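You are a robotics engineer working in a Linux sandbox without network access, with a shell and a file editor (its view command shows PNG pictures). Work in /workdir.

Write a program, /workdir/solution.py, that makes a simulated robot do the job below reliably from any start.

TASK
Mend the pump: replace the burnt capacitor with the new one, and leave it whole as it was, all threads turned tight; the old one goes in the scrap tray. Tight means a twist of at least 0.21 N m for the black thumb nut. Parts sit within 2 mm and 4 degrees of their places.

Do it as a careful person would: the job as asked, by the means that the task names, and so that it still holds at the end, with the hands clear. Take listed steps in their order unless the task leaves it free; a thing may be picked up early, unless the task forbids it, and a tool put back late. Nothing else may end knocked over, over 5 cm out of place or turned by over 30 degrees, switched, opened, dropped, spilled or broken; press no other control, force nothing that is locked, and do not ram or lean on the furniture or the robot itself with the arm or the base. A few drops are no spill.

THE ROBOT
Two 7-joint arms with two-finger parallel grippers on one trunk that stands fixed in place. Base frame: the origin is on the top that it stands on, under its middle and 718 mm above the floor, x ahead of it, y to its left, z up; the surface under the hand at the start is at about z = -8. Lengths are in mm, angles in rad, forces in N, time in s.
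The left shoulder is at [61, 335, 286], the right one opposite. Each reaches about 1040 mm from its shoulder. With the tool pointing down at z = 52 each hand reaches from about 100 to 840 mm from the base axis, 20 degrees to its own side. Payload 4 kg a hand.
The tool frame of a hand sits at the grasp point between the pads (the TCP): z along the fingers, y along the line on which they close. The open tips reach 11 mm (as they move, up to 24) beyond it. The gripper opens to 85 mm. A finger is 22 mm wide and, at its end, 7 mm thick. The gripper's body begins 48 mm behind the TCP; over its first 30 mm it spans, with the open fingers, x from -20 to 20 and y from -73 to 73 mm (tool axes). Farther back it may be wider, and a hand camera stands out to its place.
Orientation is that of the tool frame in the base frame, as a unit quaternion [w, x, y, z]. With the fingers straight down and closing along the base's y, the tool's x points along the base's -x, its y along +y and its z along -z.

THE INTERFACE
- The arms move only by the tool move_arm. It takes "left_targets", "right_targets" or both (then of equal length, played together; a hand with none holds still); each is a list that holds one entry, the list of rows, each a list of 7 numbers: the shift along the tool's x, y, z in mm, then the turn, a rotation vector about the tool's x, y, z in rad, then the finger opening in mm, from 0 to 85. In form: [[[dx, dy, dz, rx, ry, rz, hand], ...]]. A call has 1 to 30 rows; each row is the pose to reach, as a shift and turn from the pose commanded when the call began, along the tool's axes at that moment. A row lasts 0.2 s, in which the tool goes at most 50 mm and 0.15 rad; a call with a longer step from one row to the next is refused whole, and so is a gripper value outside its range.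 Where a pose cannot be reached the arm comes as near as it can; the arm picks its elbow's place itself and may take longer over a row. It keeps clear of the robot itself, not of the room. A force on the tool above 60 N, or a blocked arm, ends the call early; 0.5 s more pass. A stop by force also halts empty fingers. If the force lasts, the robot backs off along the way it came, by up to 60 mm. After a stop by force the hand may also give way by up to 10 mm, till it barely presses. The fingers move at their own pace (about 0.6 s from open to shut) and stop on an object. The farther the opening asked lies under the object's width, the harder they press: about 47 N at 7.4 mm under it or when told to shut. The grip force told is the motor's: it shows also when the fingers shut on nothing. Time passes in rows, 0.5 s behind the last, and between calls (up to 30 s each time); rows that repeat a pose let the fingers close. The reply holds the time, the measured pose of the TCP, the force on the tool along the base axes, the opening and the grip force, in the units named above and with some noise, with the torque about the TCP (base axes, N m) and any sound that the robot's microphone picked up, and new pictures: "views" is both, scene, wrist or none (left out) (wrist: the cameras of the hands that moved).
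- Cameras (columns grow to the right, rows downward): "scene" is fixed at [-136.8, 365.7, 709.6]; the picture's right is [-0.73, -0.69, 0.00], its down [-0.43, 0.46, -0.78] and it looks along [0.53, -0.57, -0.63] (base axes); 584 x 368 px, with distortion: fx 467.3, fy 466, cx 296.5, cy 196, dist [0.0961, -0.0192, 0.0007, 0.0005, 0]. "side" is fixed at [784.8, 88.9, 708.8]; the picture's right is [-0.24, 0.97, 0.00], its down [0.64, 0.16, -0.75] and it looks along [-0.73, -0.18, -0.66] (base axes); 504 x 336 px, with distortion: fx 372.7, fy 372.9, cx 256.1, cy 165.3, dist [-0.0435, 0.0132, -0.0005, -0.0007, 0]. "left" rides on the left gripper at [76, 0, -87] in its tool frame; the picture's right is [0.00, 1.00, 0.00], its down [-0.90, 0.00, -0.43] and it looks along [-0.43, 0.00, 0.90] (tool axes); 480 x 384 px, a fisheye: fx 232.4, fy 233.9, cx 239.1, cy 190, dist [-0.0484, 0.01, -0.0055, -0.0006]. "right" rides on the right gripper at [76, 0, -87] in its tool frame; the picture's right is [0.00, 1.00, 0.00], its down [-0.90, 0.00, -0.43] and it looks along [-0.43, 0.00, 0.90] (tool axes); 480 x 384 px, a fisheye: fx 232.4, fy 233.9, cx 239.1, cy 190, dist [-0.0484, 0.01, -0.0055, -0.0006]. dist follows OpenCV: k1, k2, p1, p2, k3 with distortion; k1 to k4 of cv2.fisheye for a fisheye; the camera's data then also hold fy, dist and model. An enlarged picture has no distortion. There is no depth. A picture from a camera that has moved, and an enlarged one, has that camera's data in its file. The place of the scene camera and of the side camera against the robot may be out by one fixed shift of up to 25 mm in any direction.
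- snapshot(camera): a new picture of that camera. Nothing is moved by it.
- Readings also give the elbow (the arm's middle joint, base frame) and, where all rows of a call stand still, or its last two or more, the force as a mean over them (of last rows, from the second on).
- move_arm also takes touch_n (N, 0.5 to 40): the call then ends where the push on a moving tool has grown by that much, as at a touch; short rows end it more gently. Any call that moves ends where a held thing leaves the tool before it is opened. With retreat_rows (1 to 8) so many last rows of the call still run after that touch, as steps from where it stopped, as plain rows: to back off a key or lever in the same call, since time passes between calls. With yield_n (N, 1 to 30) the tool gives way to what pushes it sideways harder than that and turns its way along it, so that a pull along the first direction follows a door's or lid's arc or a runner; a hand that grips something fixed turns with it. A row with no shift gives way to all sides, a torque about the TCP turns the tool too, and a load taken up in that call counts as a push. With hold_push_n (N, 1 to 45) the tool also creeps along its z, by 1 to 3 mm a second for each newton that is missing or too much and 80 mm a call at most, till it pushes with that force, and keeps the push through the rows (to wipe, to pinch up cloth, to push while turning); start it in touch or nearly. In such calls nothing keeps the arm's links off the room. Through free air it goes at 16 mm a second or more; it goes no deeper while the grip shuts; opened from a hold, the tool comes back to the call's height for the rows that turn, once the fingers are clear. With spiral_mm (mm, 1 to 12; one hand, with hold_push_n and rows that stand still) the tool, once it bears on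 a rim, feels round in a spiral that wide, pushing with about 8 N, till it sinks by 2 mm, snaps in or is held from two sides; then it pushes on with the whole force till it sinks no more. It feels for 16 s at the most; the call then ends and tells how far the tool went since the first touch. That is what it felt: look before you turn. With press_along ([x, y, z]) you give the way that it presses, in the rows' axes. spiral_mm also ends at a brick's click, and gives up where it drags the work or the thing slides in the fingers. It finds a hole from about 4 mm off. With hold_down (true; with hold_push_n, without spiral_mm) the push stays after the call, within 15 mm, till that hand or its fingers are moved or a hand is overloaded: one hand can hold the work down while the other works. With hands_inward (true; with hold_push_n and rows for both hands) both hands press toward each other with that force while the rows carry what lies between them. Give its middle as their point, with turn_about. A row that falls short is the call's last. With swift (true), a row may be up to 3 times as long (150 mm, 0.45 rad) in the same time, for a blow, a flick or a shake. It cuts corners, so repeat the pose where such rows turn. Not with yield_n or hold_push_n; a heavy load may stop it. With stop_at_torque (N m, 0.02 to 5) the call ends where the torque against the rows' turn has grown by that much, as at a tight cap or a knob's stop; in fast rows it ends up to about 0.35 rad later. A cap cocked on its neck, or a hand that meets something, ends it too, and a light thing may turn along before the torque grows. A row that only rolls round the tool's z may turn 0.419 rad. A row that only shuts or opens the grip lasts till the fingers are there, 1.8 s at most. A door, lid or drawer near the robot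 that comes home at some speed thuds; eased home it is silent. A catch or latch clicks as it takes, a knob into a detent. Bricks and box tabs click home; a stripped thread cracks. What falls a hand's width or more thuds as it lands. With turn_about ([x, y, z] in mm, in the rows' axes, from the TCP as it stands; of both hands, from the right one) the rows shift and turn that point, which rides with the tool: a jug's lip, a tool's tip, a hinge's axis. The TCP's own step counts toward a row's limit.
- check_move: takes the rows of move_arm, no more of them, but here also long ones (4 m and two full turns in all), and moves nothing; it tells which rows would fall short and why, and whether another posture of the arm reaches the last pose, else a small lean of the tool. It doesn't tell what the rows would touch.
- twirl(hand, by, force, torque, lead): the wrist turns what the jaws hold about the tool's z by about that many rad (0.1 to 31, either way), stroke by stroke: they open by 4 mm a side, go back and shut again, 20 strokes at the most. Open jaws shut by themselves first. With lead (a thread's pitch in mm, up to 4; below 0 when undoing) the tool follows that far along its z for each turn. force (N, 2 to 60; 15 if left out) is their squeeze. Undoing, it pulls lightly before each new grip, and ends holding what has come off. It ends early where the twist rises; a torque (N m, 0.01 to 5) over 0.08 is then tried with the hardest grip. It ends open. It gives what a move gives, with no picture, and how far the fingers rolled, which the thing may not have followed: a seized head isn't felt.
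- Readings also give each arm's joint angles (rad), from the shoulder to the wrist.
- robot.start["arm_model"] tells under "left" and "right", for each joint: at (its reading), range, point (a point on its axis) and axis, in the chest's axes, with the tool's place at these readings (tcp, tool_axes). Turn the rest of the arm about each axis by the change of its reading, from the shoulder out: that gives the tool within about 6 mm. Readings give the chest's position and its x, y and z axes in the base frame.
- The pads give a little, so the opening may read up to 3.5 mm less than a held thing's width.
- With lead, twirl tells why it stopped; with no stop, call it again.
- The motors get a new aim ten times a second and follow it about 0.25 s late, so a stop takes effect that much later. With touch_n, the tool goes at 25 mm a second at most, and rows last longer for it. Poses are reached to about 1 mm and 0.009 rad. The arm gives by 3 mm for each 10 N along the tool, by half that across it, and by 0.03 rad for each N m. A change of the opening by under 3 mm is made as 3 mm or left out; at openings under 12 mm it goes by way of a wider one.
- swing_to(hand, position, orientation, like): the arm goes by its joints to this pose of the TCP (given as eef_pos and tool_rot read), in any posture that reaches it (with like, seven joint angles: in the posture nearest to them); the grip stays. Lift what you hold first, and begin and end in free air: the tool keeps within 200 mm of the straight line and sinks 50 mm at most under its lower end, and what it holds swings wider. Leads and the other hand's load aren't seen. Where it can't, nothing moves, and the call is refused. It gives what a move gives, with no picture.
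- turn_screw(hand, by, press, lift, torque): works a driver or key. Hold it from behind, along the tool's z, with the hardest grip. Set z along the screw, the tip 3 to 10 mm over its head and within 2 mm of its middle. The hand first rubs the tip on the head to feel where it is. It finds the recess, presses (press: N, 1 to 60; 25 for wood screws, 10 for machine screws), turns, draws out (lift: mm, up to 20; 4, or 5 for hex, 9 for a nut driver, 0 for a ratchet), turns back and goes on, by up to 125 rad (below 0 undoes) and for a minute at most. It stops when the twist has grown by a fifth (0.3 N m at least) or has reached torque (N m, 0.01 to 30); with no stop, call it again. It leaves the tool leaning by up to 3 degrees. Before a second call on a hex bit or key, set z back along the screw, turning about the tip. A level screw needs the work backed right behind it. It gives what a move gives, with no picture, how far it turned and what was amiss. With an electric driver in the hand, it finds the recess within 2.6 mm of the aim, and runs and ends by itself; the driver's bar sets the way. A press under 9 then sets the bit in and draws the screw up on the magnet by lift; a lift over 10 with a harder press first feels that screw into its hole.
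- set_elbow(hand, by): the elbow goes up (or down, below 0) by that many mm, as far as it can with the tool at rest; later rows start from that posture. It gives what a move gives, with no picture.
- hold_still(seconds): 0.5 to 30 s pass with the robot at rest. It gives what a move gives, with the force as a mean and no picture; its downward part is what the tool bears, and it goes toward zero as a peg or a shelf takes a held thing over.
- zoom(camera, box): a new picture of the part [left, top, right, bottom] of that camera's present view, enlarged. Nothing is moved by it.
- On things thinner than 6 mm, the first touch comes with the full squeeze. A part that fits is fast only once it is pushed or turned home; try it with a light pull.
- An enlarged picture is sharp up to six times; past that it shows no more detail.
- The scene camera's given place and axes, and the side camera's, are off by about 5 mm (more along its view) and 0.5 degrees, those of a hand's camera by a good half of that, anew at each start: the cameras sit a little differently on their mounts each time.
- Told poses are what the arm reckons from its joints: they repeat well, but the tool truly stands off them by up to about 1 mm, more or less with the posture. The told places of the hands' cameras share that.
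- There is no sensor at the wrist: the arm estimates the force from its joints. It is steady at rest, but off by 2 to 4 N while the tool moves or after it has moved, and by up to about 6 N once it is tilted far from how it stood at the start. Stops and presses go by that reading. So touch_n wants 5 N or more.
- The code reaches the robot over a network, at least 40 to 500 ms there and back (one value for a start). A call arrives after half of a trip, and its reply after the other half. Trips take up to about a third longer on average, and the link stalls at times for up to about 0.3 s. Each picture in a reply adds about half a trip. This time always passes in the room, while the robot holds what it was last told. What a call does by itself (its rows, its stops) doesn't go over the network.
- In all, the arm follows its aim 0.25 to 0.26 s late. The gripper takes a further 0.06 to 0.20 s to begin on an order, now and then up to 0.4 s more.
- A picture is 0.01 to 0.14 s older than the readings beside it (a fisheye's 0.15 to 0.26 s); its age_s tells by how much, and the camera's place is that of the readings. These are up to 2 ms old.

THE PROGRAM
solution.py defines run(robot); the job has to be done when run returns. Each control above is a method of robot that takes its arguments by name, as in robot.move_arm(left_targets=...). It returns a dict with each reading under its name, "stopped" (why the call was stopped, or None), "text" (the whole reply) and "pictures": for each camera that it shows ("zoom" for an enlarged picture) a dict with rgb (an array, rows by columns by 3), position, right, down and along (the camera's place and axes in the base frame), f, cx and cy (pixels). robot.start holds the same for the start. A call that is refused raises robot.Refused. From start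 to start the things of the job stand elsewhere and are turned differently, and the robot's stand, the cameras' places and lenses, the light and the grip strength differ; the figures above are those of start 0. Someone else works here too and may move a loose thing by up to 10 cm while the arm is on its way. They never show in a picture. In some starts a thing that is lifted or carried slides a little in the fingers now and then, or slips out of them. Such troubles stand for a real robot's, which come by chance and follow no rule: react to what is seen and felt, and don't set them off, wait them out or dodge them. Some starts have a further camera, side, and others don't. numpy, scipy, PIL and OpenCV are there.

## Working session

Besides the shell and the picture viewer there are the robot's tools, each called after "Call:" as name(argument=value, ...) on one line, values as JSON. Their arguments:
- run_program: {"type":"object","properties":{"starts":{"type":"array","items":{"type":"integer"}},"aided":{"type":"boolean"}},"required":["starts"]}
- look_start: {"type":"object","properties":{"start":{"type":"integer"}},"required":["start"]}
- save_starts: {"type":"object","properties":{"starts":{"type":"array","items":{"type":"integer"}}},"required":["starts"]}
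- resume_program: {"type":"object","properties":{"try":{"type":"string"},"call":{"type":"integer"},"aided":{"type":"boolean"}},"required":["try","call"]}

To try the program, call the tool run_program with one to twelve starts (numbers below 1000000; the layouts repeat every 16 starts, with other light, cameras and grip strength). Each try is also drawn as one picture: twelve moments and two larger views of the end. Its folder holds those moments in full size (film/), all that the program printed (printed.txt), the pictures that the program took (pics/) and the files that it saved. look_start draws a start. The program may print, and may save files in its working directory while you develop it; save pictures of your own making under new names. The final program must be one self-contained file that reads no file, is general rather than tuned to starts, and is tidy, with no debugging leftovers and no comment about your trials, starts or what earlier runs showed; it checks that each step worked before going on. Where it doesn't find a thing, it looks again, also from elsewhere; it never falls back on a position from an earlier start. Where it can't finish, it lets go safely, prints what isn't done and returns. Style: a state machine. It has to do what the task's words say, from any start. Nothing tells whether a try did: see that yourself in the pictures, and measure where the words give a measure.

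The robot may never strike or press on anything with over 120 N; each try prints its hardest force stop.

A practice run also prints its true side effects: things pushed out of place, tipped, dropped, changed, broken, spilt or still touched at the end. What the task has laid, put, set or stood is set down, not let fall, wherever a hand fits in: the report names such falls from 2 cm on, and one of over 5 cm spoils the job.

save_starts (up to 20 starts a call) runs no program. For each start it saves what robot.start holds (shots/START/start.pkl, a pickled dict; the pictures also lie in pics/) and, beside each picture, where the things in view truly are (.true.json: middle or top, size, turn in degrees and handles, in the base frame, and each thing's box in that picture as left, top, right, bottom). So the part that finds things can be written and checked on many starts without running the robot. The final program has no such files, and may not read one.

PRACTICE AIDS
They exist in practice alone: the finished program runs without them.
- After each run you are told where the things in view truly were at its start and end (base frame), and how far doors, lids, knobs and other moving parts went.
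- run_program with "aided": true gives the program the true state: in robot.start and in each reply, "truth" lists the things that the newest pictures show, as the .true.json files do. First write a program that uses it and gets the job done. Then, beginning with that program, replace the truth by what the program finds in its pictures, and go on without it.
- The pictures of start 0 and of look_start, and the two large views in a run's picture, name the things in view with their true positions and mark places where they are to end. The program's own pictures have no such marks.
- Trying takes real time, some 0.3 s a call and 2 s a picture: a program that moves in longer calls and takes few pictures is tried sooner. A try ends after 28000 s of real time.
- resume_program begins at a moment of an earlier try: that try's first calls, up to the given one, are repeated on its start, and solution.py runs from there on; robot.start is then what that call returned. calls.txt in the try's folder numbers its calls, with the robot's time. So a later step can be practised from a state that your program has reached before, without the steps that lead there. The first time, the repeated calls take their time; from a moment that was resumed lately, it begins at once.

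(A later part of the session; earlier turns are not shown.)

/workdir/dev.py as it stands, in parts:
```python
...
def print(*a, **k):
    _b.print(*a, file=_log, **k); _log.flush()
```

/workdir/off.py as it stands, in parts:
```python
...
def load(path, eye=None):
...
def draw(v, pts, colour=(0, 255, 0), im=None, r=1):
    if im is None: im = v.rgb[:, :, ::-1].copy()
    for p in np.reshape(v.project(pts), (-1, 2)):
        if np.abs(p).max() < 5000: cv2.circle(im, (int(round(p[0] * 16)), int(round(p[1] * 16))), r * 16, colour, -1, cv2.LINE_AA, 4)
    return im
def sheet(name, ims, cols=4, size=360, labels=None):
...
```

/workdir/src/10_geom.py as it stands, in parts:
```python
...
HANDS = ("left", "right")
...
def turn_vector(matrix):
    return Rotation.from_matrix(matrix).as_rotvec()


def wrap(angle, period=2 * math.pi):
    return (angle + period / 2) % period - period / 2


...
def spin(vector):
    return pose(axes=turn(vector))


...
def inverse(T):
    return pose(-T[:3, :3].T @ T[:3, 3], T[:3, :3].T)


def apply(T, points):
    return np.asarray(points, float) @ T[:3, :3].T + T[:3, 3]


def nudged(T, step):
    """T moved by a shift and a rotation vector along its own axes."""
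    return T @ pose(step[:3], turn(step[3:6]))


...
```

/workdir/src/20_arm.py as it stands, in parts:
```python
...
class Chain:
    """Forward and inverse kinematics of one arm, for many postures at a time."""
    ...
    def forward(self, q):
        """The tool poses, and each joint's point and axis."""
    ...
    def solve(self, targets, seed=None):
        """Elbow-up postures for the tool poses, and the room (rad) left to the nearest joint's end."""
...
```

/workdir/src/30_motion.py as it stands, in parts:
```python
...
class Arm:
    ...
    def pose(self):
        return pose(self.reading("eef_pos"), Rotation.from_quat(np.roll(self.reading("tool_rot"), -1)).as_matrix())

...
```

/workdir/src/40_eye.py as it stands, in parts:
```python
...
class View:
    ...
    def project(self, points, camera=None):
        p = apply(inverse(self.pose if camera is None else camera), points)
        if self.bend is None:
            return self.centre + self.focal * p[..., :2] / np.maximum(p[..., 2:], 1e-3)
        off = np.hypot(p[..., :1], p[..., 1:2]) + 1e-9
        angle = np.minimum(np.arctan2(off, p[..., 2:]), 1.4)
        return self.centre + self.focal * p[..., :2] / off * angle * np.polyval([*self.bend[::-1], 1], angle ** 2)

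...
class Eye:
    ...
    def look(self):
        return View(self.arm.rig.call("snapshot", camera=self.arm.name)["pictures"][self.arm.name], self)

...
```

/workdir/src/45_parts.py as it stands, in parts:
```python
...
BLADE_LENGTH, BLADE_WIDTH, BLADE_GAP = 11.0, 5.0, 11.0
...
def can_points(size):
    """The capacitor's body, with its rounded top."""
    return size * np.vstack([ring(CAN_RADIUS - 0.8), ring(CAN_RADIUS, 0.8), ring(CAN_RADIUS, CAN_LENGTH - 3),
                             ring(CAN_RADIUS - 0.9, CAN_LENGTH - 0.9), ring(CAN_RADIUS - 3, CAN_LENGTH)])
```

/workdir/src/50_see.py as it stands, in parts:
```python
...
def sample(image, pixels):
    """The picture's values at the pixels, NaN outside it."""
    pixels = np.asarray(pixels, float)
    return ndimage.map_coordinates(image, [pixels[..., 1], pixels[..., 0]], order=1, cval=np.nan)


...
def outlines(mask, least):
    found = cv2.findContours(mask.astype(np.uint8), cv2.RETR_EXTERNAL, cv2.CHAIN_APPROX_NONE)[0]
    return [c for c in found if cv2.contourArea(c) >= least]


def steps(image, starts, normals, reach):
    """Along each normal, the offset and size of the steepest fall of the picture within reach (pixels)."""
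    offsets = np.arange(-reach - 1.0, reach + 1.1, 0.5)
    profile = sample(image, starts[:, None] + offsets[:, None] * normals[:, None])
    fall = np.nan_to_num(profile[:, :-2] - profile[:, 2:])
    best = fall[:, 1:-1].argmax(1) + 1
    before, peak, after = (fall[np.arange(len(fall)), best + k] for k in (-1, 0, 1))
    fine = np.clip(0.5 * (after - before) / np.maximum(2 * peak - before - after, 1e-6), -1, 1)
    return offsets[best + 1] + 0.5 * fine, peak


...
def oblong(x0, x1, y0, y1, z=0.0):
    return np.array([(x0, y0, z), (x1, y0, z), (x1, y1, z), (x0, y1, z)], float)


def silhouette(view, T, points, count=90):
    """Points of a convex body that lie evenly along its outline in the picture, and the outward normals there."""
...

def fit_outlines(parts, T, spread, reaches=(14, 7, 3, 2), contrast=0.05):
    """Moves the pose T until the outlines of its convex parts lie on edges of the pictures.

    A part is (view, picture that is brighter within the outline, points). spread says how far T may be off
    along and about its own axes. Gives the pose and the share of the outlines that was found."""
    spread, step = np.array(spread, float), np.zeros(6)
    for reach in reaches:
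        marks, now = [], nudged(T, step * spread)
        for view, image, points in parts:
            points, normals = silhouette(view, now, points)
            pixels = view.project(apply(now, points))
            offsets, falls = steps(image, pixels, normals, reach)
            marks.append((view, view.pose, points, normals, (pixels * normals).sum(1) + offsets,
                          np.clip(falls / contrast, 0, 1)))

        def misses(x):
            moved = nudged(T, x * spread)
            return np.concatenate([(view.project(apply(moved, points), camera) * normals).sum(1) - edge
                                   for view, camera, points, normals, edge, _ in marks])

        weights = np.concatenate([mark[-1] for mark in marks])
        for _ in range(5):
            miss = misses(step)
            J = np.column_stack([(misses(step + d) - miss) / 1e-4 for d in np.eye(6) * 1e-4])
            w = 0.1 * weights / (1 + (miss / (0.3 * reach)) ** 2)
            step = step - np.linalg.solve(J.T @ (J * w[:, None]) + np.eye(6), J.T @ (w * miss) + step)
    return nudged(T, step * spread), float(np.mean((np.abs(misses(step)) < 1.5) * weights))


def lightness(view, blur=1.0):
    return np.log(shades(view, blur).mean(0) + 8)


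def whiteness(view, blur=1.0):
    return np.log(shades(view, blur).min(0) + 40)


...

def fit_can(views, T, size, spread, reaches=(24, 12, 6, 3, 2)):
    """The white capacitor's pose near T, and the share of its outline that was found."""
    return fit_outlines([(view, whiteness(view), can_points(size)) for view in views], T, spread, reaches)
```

View /workdir/view/o.png

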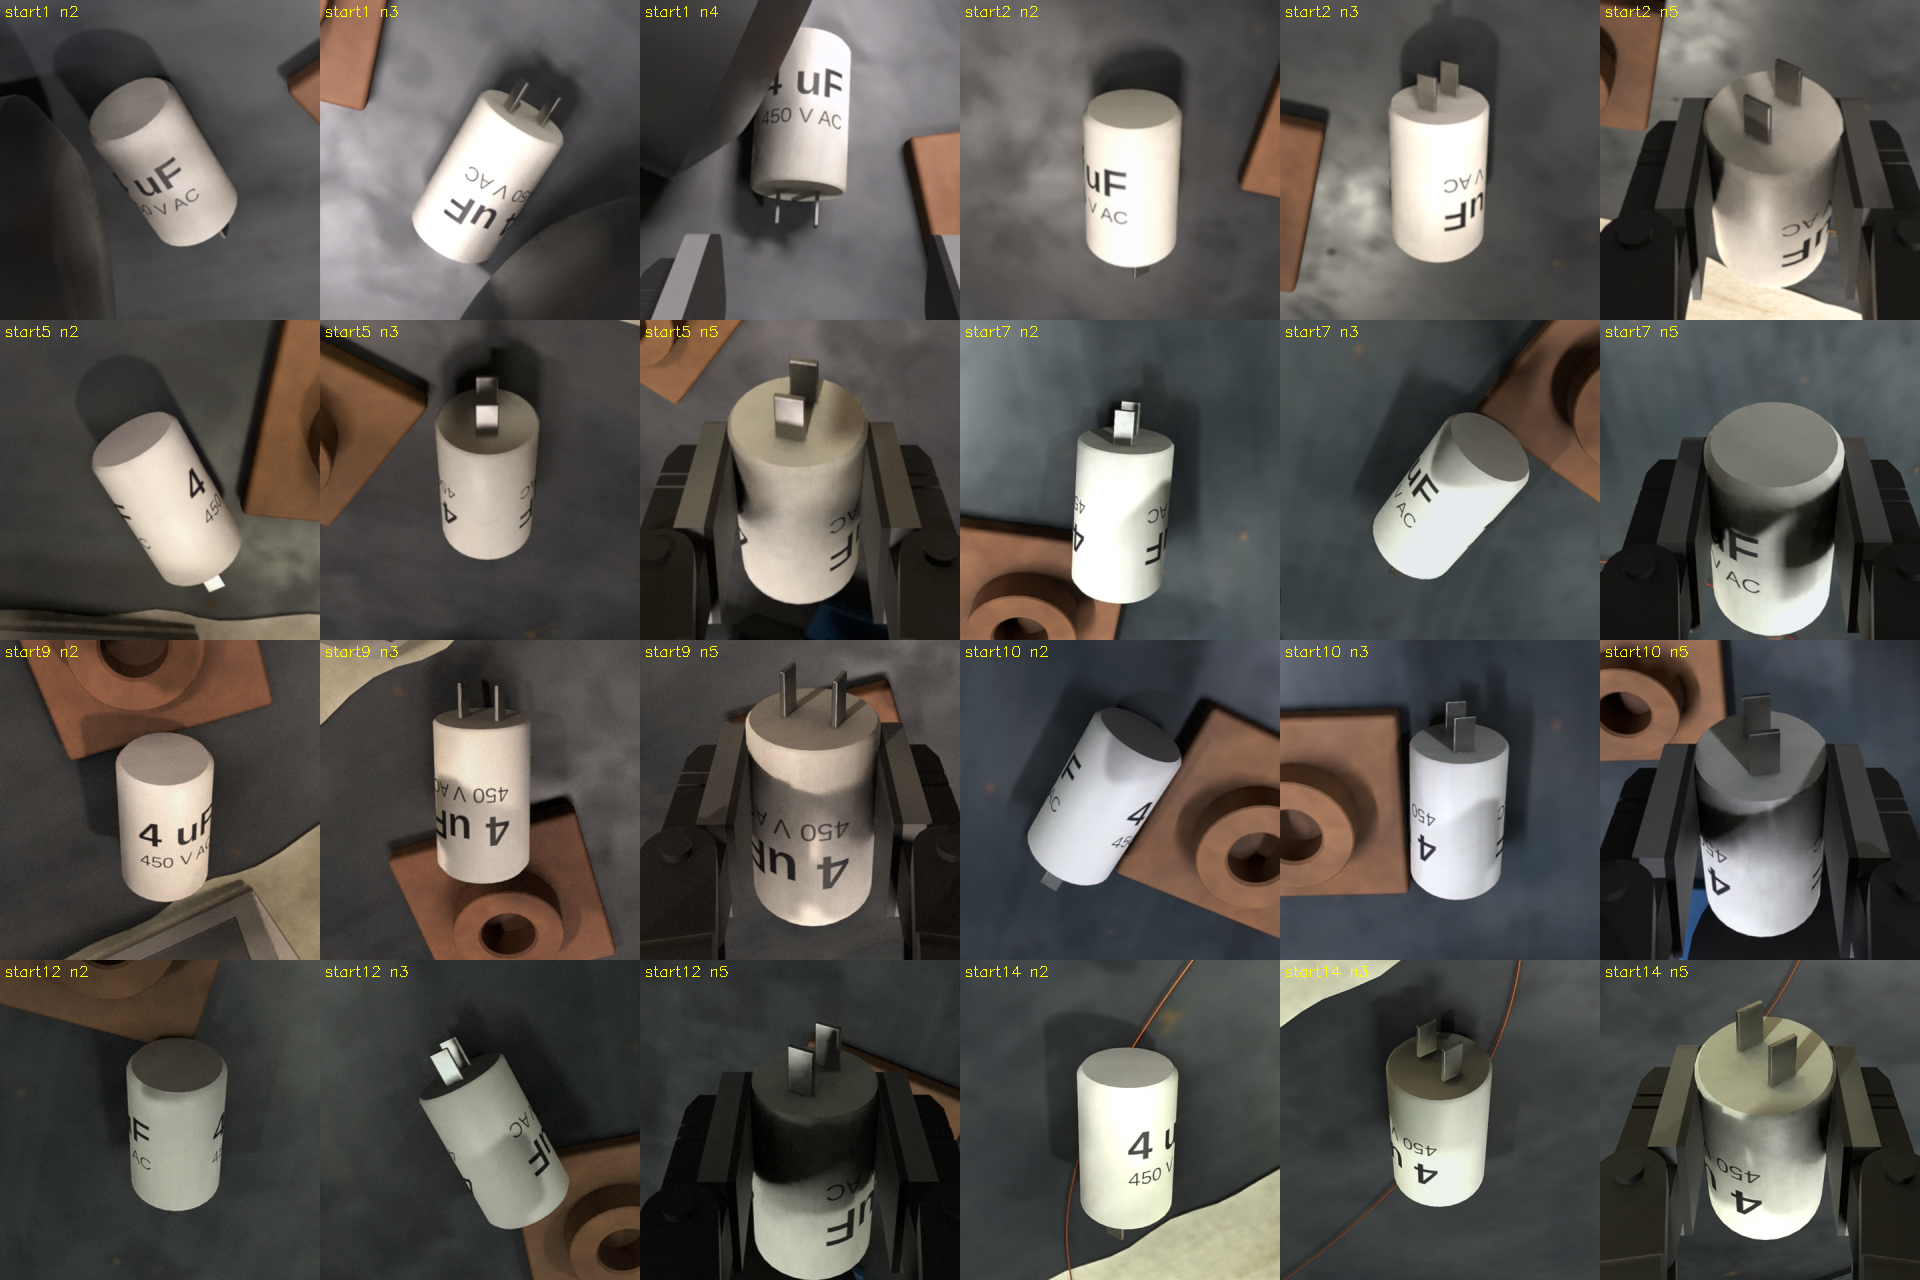

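```bash
cd /workdir && cat > t/drift.py <<'E'
import sys; sys.path.insert(0,'/workdir')
from off import *
def chain(st,h):
    S=pickle.load(open(f'shots/{st}/start.pkl','rb'))
    return Chain(S['arm_model'][h], pose(S['chest position'], np.array(S['chest axes']).T))
data=[]
for st in (0,3,6,8,11):
  for h in HANDS:
    c=chain(st,h)
    vs=[pickle.load(open(f,'rb')) for f in sorted(glob.glob(f'runs/008_start{st}/c?{h}.pkl'))]
    for a,b in zip(vs,vs[1:]): data.append((c,a['joints'],b['joints']))
def sim(c,q0,q1,W,k=0):
    path=c.forward(np.linspace(q0,q1,40))[0]; q=q0.copy()
    for T1 in path[1:]:
        T,p,ax=c.forward(q); T=T[0]
        miss=np.r_[(T1[:3,3]-T[:3,3])/1000,turn_vector(T1[:3,:3]@T[:3,:3].T)]
        J=np.c_[np.cross(ax[0],T[:3,3]-p[0])/1000,ax[0]].T
        q+=W*(J.T@np.linalg.solve((J*W)@J.T+1e-8*np.eye(6),miss))
    return q
for c,q0,q1 in data[:28]:
    print(q0,'dj3',(q1-q0)[2].round(2),'pred',(sim(c,q0,q1,np.ones(7))-q0)[2].round(2),'dj7',(q1-q0)[6].round(2))
E
python t/drift.py
```

```text
[ 0.99  0.35 -0.03  1.7   0.01  1.09 -2.41] dj3 -0.33 pred -0.34 dj7 1.47
[ 0.75  0.38 -0.36  1.69  0.15  1.1  -0.95] dj3 -0.4 pred -0.39 dj7 1.42
[ 0.49  0.46 -0.76  1.69  0.34  1.13  0.47] dj3 -0.41 pred -0.43 dj7 1.35
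[ 0.29  0.63 -1.17  1.67  0.61  1.26  1.82] dj3 0.15 pred 0.15 dj7 -0.57
[ 0.35  0.44 -1.02  1.45  0.37  1.46  1.24] dj3 0.24 pred 0.16 dj7 -0.64
[ 0.48  0.2  -0.78  2.02  0.56  0.71  0.6 ] dj3 0.04 pred 0.03 dj7 0.07
[ 0.45  0.68 -0.73  1.37  0.13  1.51  0.67] dj3 0.32 pred 0.31 dj7 -0.86
[ 1.52  0.28  0.75  1.87 -0.23  1.07 -2.15] dj3 -0.33 pred -0.32 dj7 1.47
[ 1.27  0.25  0.43  1.87 -0.12  1.05 -0.67] dj3 -0.27 pred -0.28 dj7 1.52
[ 1.05  0.25  0.15  1.86 -0.04  1.04  0.85] dj3 -0.26 pred -0.27 dj7 1.52
[ 0.84  0.25 -0.11  1.85  0.04  1.04  2.37] dj3 0.09 pred 0.11 dj7 -0.77
[ 0.91  0.16 -0.03  1.62  0.01  1.36  1.6 ] dj3 0.11 pred 0.08 dj7 -0.24
[ 0.89  0.5   0.08  1.5  -0.14  1.54  1.35] dj3 0.08 pred 0.1 dj7 -1.12
[1.36 0.1  0.16 2.08 0.46 0.81 0.24] dj3 0.15 pred 0.12 dj7 -0.1
[-0.76 -0.69 -1.41  1.94 -0.69  1.39 -1.5 ] dj3 0.25 pred -0.45 dj7 0.32
[ 0.43  0.33 -1.17  1.93  0.34  1.1  -1.18] dj3 -0.45 pred -0.45 dj7 1.18
[ 0.33  0.66 -1.61  1.93  0.68  1.31 -0.  ] dj3 -0.32 pred -0.33 dj7 1.24
[ 0.45  1.02 -1.93  1.94  0.93  1.67  1.24] dj3 0.17 pred 0.04 dj7 -0.34
[ 0.26  0.59 -1.77  1.69  0.57  1.58  0.9 ] dj3 -0.15 pred -0.15 dj7 -0.7
[-0.01  0.4  -1.92  2.22  0.86  0.98  0.2 ] dj3 0.5 pred 0.48 dj7 0.1
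[ 0.37  0.78 -1.41  1.68  0.39  1.49  0.3 ] dj3 0.41 pred 0.39 dj7 -0.76
[ 1.58  0.17  0.25  1.92 -0.04  1.06 -2.35] dj3 -0.24 pred -0.2 dj7 1.55
[ 1.37  0.18  0.    1.91  0.    1.06 -0.81] dj3 -0.19 pred -0.2 dj7 1.57
[ 1.21  0.18 -0.18  1.91  0.04  1.06  0.76] dj3 -0.2 pred -0.22 dj7 1.54
[ 1.04  0.2  -0.39  1.9   0.09  1.06  2.31] dj3 0.07 pred 0.09 dj7 -0.75
[ 1.09  0.1  -0.32  1.66  0.04  1.38  1.56] dj3 0.12 pred 0.09 dj7 -0.32
[ 1.14  0.44 -0.2   1.57 -0.04  1.52  1.24] dj3 0.01 pred 0.02 dj7 -1.05
[ 1.5   0.03 -0.19  2.11  0.48  0.87  0.2 ] dj3 0.17 pred 0.15 dj7 -0.2
```

```bash
cd /workdir && cat >> src/50_see.py <<'E'


def blade_points(size):
    return [size * np.vstack([oblong(x - 0.45, x + 0.45, -BLADE_WIDTH / 2, BLADE_WIDTH / 2, z) for z in (0, -BLADE_LENGTH)])
            for x in (-BLADE_GAP / 2, BLADE_GAP / 2)]


def fit_blades(view, T, size, slack=1.6):
    """The capacitor's pose, rolled and shifted so that its blades lie on edges, and how plain those are (0 to 1).

    The blades mirror their surroundings, so an edge counts whichever side of it is the brighter."""
    slopes = np.gradient(lightness(view, 1.2))[::-1]
    camera = view.pose
    pixel = np.linalg.norm(T[:3, 3] - camera[:3, 3]) / view.focal[0]

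    def search(rolls, shifts):
        scores = []
        for roll in rolls:
            rolled = T @ spin(roll * Z)
            points, normals = map(np.vstack, zip(*(silhouette(view, rolled, blade, 40) for blade in blade_points(size))))
            pixels = view.project(apply(rolled, points), camera) + shifts[:, None] / pixel
            dx, dy = (np.nan_to_num(sample(slope, pixels)) for slope in slopes)
            across = np.abs(dx * normals[:, 0] + dy * normals[:, 1]) - 0.5 * np.abs(dy * normals[:, 0] - dx * normals[:, 1])
            scores.append((across / (np.abs(across) + 0.03)).mean(1))
        i, k = np.unravel_index(np.argmax(scores), (len(rolls), len(shifts)))
        return rolls[i], shifts[k], scores[i][k]

    grid = np.mgrid[-1:1:13j, -1:1:13j].reshape(2, -1).T
    roll, offset, _ = search(np.radians(np.arange(-90, 90, 4)), slack * grid)
    roll, offset, score = search(roll + np.radians(np.arange(-6, 6.1, 0.75)), offset + 0.4 * grid)
    return pose(camera[:3, :2] @ offset) @ T @ spin(roll * Z), score
E
cat > t/bl.py <<'E'
import sys,time; sys.path.insert(0,'/workdir')
from off import *
ims=[];lab=[]
for st in (1,2,5,7,9,10,12,14):
  for k in (2,3,5):
    f=f'runs/009_start{st}/n{k}'
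    if not os.path.exists(f+'.pkl'): f=f'runs/009_start{st}/n4'
    v=load(f); t0=time.time()
    T,q=fit_can([v],v.can,v.size,[3,4,4,0.1,0.1,1e-4],(32,16,8,4,2))
    B,sc=fit_blades(v,T,v.size)
    im=draw(v,apply(T,silhouette(v,T,can_points(v.size))[0]))
    for b in blade_points(v.size): draw(v,apply(B,silhouette(v,B,b,24)[0]),(0,0,255),im)
    roll=math.degrees(math.atan2(B[2,1],B[2,0]))
    ims.append(im); lab.append(f'{st} n{k} q{q:.2f} b{sc:.2f} roll {wrap(roll,180):.0f}')
    print(lab[-1],apply(inverse(v.can),T[:3,3]),apply(inverse(T),B[:3,3]),round(time.time()-t0,2))
sheet('o',ims,6,320,lab)
E
python t/bl.py
```

```text
1 n2 q0.74 b0.11 roll 11 [-1.52 -0.37 -4.32] [0.77 0.31 0.88] 0.09
1 n3 q0.64 b0.57 roll -81 [ 0.51 -2.85 -1.63] [-0.35  0.32 -0.56] 0.09
1 n5 q0.30 b0.19 roll 46 [-1.52 -1.21 -1.82] [ 0.51 -0.28  1.7 ] 0.09
2 n2 q0.76 b0.06 roll 12 [ 0.52 -2.91 -0.43] [0.8  2.   1.83] 0.09
2 n3 q0.74 b0.45 roll -35 [ 1.98 -1.1  -2.47] [0.36 0.45 0.94] 0.09
2 n5 q0.34 b0.37 roll -35 [ 1.2  -2.82 -4.69] [0.82 1.24 1.52] 0.09
5 n2 q0.84 b0.05 roll 31 [-0.5   0.69  0.78] [-0.43  1.   -1.65] 0.09
5 n3 q0.85 b0.44 roll 4 [-2.3  -2.04 -5.15] [-0.93  0.53 -1.05] 0.09
5 n5 q0.35 b0.30 roll -3 [-0.89 -0.24  0.63] [ 0.05  1.15 -0.18] 0.09
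7 n2 q0.74 b0.56 roll -9 [ 0.14 -2.59  5.37] [-0.16  0.02 -0.44] 0.09
7 n3 q0.92 b0.09 roll -19 [ 0.99 -7.   -1.37] [0.48 0.82 1.26] 0.08
7 n5 q0.66 b0.09 roll -33 [ 0.4  -2.68  0.86] [-0.28 -2.02 -1.61] 0.08
9 n2 q0.93 b0.12 roll 15 [-0.75 -1.42  0.98] [-0.42  1.53 -0.61] 0.08
9 n3 q0.60 b0.47 roll -88 [-0.7   0.16 -3.06] [-0.57  0.85 -1.92] 0.09
9 n5 q0.29 b0.15 roll -7 [-0.19 -0.69  3.4 ] [0.54 0.31 0.98] 0.08
10 n2 q0.83 b0.10 roll -74 [ 2.25  4.57 -4.92] [ 0.76 -2.54  0.45] 0.08
10 n3 q0.92 b0.53 roll 12 [ 1.51 -5.27 -3.49] [ 0.25 -0.34  0.54] 0.08
10 n5 q0.60 b0.44 roll 9 [-0.49  0.07 -3.32] [ 0.71 -0.78  1.06] 0.09
12 n2 q0.93 b0.15 roll -21 [-2.12 -5.05 -2.23] [-0.68 -0.86 -0.91] 0.08
12 n3 q0.86 b0.68 roll -14 [-0.57 -1.09  3.35] [-0.04 -0.12 -0.08] 0.08
12 n5 q0.47 b0.69 roll -12 [-2.02 -1.97  0.45] [ 0.19 -0.89  0.97] 0.09
14 n2 q0.91 b0.13 roll 30 [-0.94 -1.93 -0.4 ] [-0.5 -1.8 -1.1] 0.08
14 n3 q0.90 b0.56 roll 39 [-1.38  0.99 -4.46] [ 0.35 -0.6   0.4 ] 0.08
14 n5 q0.71 b0.64 roll 37 [-2.13  0.18 -3.76] [ 0.48 -0.54  0.64] 0.08
```

View /workdir/view/o.png

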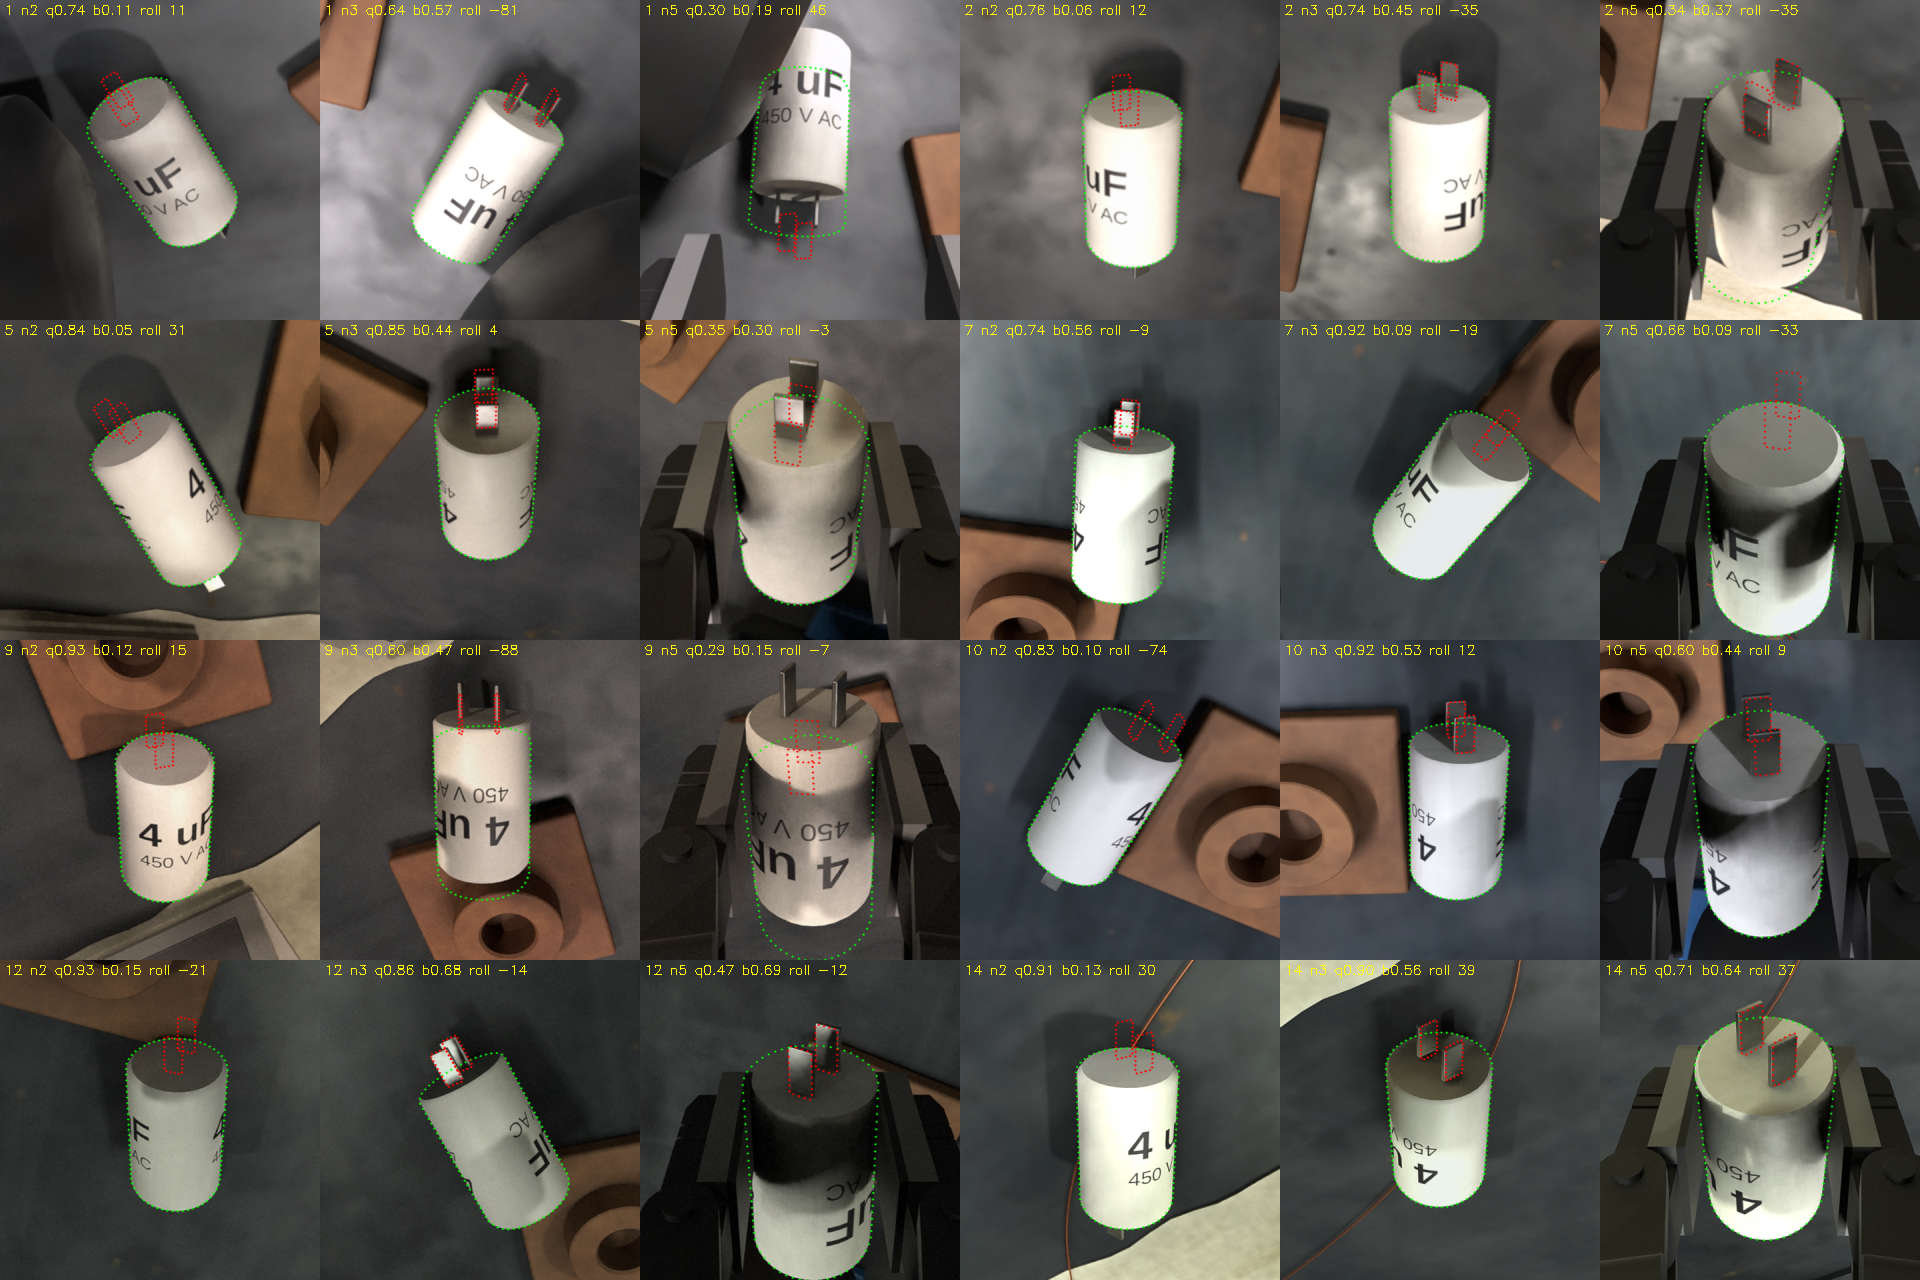

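```bash
cd /workdir && python - <<'E'
p='src/50_see.py'; s=open(p).read()
a=s.index('def fit_outlines'); b=s.index('def lightness')
s=s[:a]+'''def edge_scores(slopes, pixels, normals, signed=True):
    """How plainly (up to 1) the picture has edges with these normals at these pixels, as a mean over the last axis."""
    dx, dy = (np.nan_to_num(sample(slope, pixels)) for slope in slopes)
    across, along = -dx * normals[:, 0] - dy * normals[:, 1], dy * normals[:, 0] - dx * normals[:, 1]
    plain = (np.maximum(across, 0) if signed else np.abs(across)) - 0.5 * np.abs(along)
    return (np.maximum(plain, 0) / (np.abs(plain) + 0.03)).mean(-1)


def fit_outlines(view, image, parts, T, spread, slack=5.0, signed=True):
    """Moves the pose T until the outlines of its convex parts (point clouds) lie on edges of the picture.

    With signed, the picture is brighter within the outlines. spread says how far T may be off along and about its
    own axes, slack (mm) how far off it may look. Gives the pose and the share of the outlines that was found."""
    spread, step, camera = np.array(spread, float), np.zeros(6), view.pose
    slack *= view.focal[0] / np.linalg.norm(T[:3, 3] - camera[:3, 3])
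    for reach in (None, 6, 4, 2, 2):
        now = nudged(T, step * spread)
        points, normals = map(np.vstack, zip(*(silhouette(view, now, part) for part in parts)))
        pixels = view.project(apply(now, points), camera)
        if reach:
            offsets, falls = steps(image, pixels, normals, reach, signed)
            weights = np.clip(falls / 0.05, 0, 1)
        else:
            slopes = np.gradient(cv2.GaussianBlur(image, (0, 0), 1.5))[::-1]
            shifts = np.mgrid[-slack:slack:2, -slack:slack:2].reshape(2, -1).T
            scores = edge_scores(slopes, pixels + shifts[:, None], normals, signed)
            offsets, weights = normals @ shifts[scores.argmax()], np.ones(len(points))

        def misses(x):
            return ((view.project(apply(nudged(T, x * spread), points), camera) - pixels) * normals).sum(1) - offsets

        for _ in range(4):
            miss = misses(step)
            J = np.column_stack([(misses(step + d) - miss) / 1e-4 for d in np.eye(6) * 1e-4])
            w = 0.1 * weights / (1 + (miss / (0.3 * (reach or 1e3))) ** 2)
            step = step - np.linalg.solve(J.T @ (J * w[:, None]) + np.eye(6), J.T @ (w * miss) + step)
    return nudged(T, step * spread), float(np.mean((np.abs(misses(step)) < 1.5) * weights))


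'''+s[b:]
s=s.replace("def steps(image, starts, normals, reach):","def steps(image, starts, normals, reach, signed=True):")
s=s.replace("""    best = fall[:, 1:-1]""","""    fall = fall if signed else np.abs(fall)
    best = fall[:, 1:-1]""")
a=s.index('def fit_can('); b=s.index('def blade_points')
s=s[:a]+'''def fit_can(view, T, size, spread, slack=5.0):
    """The white capacitor's pose near T, and the share of its outline that was found."""
    return fit_outlines(view, whiteness(view), [can_points(size)], T, spread, slack)


'''+s[b:]
a=s.index("            dx, dy = (np.nan_to_num(sample(slope, pixels)) for slope in slopes)\n            across = np.abs"); b=s.index("        i, k = np.unravel")
s=s[:a]+"            scores.append(edge_scores(slopes, pixels, normals, signed=False))\n"+s[b:]
open(p,'w').write(s)
E
sed -i 's/T,q=fit_can(\[v\],v.can,v.size,\[3,4,4,0.1,0.1,1e-4\],(32,16,8,4,2))/T,q=fit_can(v,v.can,v.size,[3,4,4,0.1,0.1,1e-4],8)/' t/bl.py; python t/bl.py
cat > t/bl2.py <<'E'
import sys,time; sys.path.insert(0,'/workdir')
from off import *
G=fit_can.__globals__
vs=[load(f'runs/009_start{st}/n{k}') for st,k in ((1,3),(2,3),(2,5),(5,3),(5,5),(7,2),(9,3),(9,5),(10,3),(10,5),(12,3),(12,5),(14,3),(14,5))]
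def body():
    return [fit_can(v,v.can,v.size,[3,4,4,0.1,0.1,1e-4],8) for v in vs]
for L in (46,47,48,49,50):
    G['CAN_LENGTH']=L; r=body(); print('L',L,np.mean([q for _,q in r]).round(3))
G['CAN_LENGTH']=48
Ts=[T for T,q in body()]
for name,vals in (('BLADE_LENGTH',(10,11,12,13)),('BLADE_WIDTH',(4.5,5,5.5,6)),('BLADE_GAP',(10,10.5,11,11.5))):
    best=None
    for x in vals:
        G[name]=x; r=[fit_blades(v,T,v.size) for v,T in zip(vs,Ts)]; sc=np.mean([b for _,b in r]); print(name,x,sc.round(3),np.median([apply(inverse(T),B[:3,3])[2] for T,(B,_) in zip(Ts,r)]).round(2))
        if best is None or sc>best[0]: best=sc,x
    G[name]=best[1]
E
python t/bl2.py
```

```text
1 n2 q0.74 b0.16 roll 29 [-1.54 -0.36 -4.22] [1.   1.24 0.66] 0.1
1 n3 q0.67 b0.59 roll -80 [ 0.68 -2.8  -1.71] [-0.35  0.26 -0.59] 0.09
1 n5 q0.62 b0.57 roll -74 [ 2.11 -2.28  7.28] [0.23 0.39 0.34] 0.1
2 n2 q0.74 b0.13 roll 8 [ 0.45 -2.92 -0.21] [0.59 2.   1.34] 0.09
2 n3 q0.73 b0.47 roll -35 [ 2.   -1.08 -2.48] [0.36 0.45 0.94] 0.09
2 n5 q0.48 b0.55 roll -35 [ 0.21 -2.3  -2.43] [1.04 0.26 1.39] 0.11
5 n2 q0.84 b0.11 roll 32 [-0.53  0.71  0.81] [-0.4   0.97 -1.57] 0.1
5 n3 q0.85 b0.50 roll -0 [-2.3  -2.04 -5.16] [0.7  0.61 0.8 ] 0.09
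5 n5 q0.62 b0.56 roll -2 [-2.46  0.47 -5.05] [0.46 0.05 0.59] 0.1
7 n2 q0.72 b0.61 roll -9 [ 0.19 -2.58  5.31] [-0.09  0.01 -0.25] 0.1
7 n3 q0.92 b0.16 roll 64 [ 0.98 -7.   -1.35] [-0.92  2.65 -0.32] 0.09
7 n5 q0.67 b0.11 roll -33 [ 0.13 -2.65  0.86] [-0.1  -2.17 -1.44] 0.11
9 n2 q0.93 b0.18 roll -2 [-0.78 -1.41  1.  ] [-0.6  -0.14 -0.88] 0.1
9 n3 q0.81 b0.82 roll -89 [-1.04  0.24 -8.05] [-0.22  0.93 -0.78] 0.1
9 n5 q0.46 b0.72 roll 76 [-1.73 -1.84 -8.03] [-0.53 -0.87 -1.07] 0.1
10 n2 q0.82 b0.17 roll 14 [ 2.16  4.55 -4.79] [0.69 0.9  2.49] 0.09
10 n3 q0.92 b0.57 roll 12 [ 1.51 -5.27 -3.49] [ 0.25 -0.34  0.54] 0.1
10 n5 q0.60 b0.48 roll 9 [-0.18 -0.39 -3.07] [ 0.49 -0.2   0.71] 0.1
12 n2 q0.88 b0.18 roll -35 [-2.13 -5.05 -2.26] [-0.74 -0.13 -1.02] 0.1
12 n3 q0.86 b0.72 roll -14 [-0.59 -1.09  3.35] [-0.05 -0.18 -0.05] 0.09
12 n5 q0.45 b0.70 roll -12 [-2.01 -2.02  0.49] [ 0.15 -0.81  0.85] 0.11
14 n2 q0.91 b0.18 roll 78 [-0.97 -1.94 -0.35] [-0.73  1.01 -1.57] 0.1
14 n3 q0.90 b0.59 roll 39 [-1.38  0.99 -4.45] [ 0.35 -0.54  0.4 ] 0.09
14 n5 q0.77 b0.65 roll 37 [-1.98  0.15 -3.88] [ 0.49 -0.47  0.63] 0.1
L 46 0.625
L 47 0.666
L 48 0.702
L 49 0.741
L 50 0.684
BLADE_LENGTH 10 0.625 0.06
BLADE_LENGTH 11 0.609 0.56
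BLADE_LENGTH 12 0.58 1.13
BLADE_LENGTH 13 0.526 0.73
BLADE_WIDTH 4.5 0.572 -0.02
BLADE_WIDTH 5 0.625 0.06
BLADE_WIDTH 5.5 0.651 -0.0
BLADE_WIDTH 6 0.659 -0.02
BLADE_GAP 10 0.615 -0.31
BLADE_GAP 10.5 0.64 -0.09
BLADE_GAP 11 0.659 -0.02
BLADE_GAP 11.5 0.668 0.01
```

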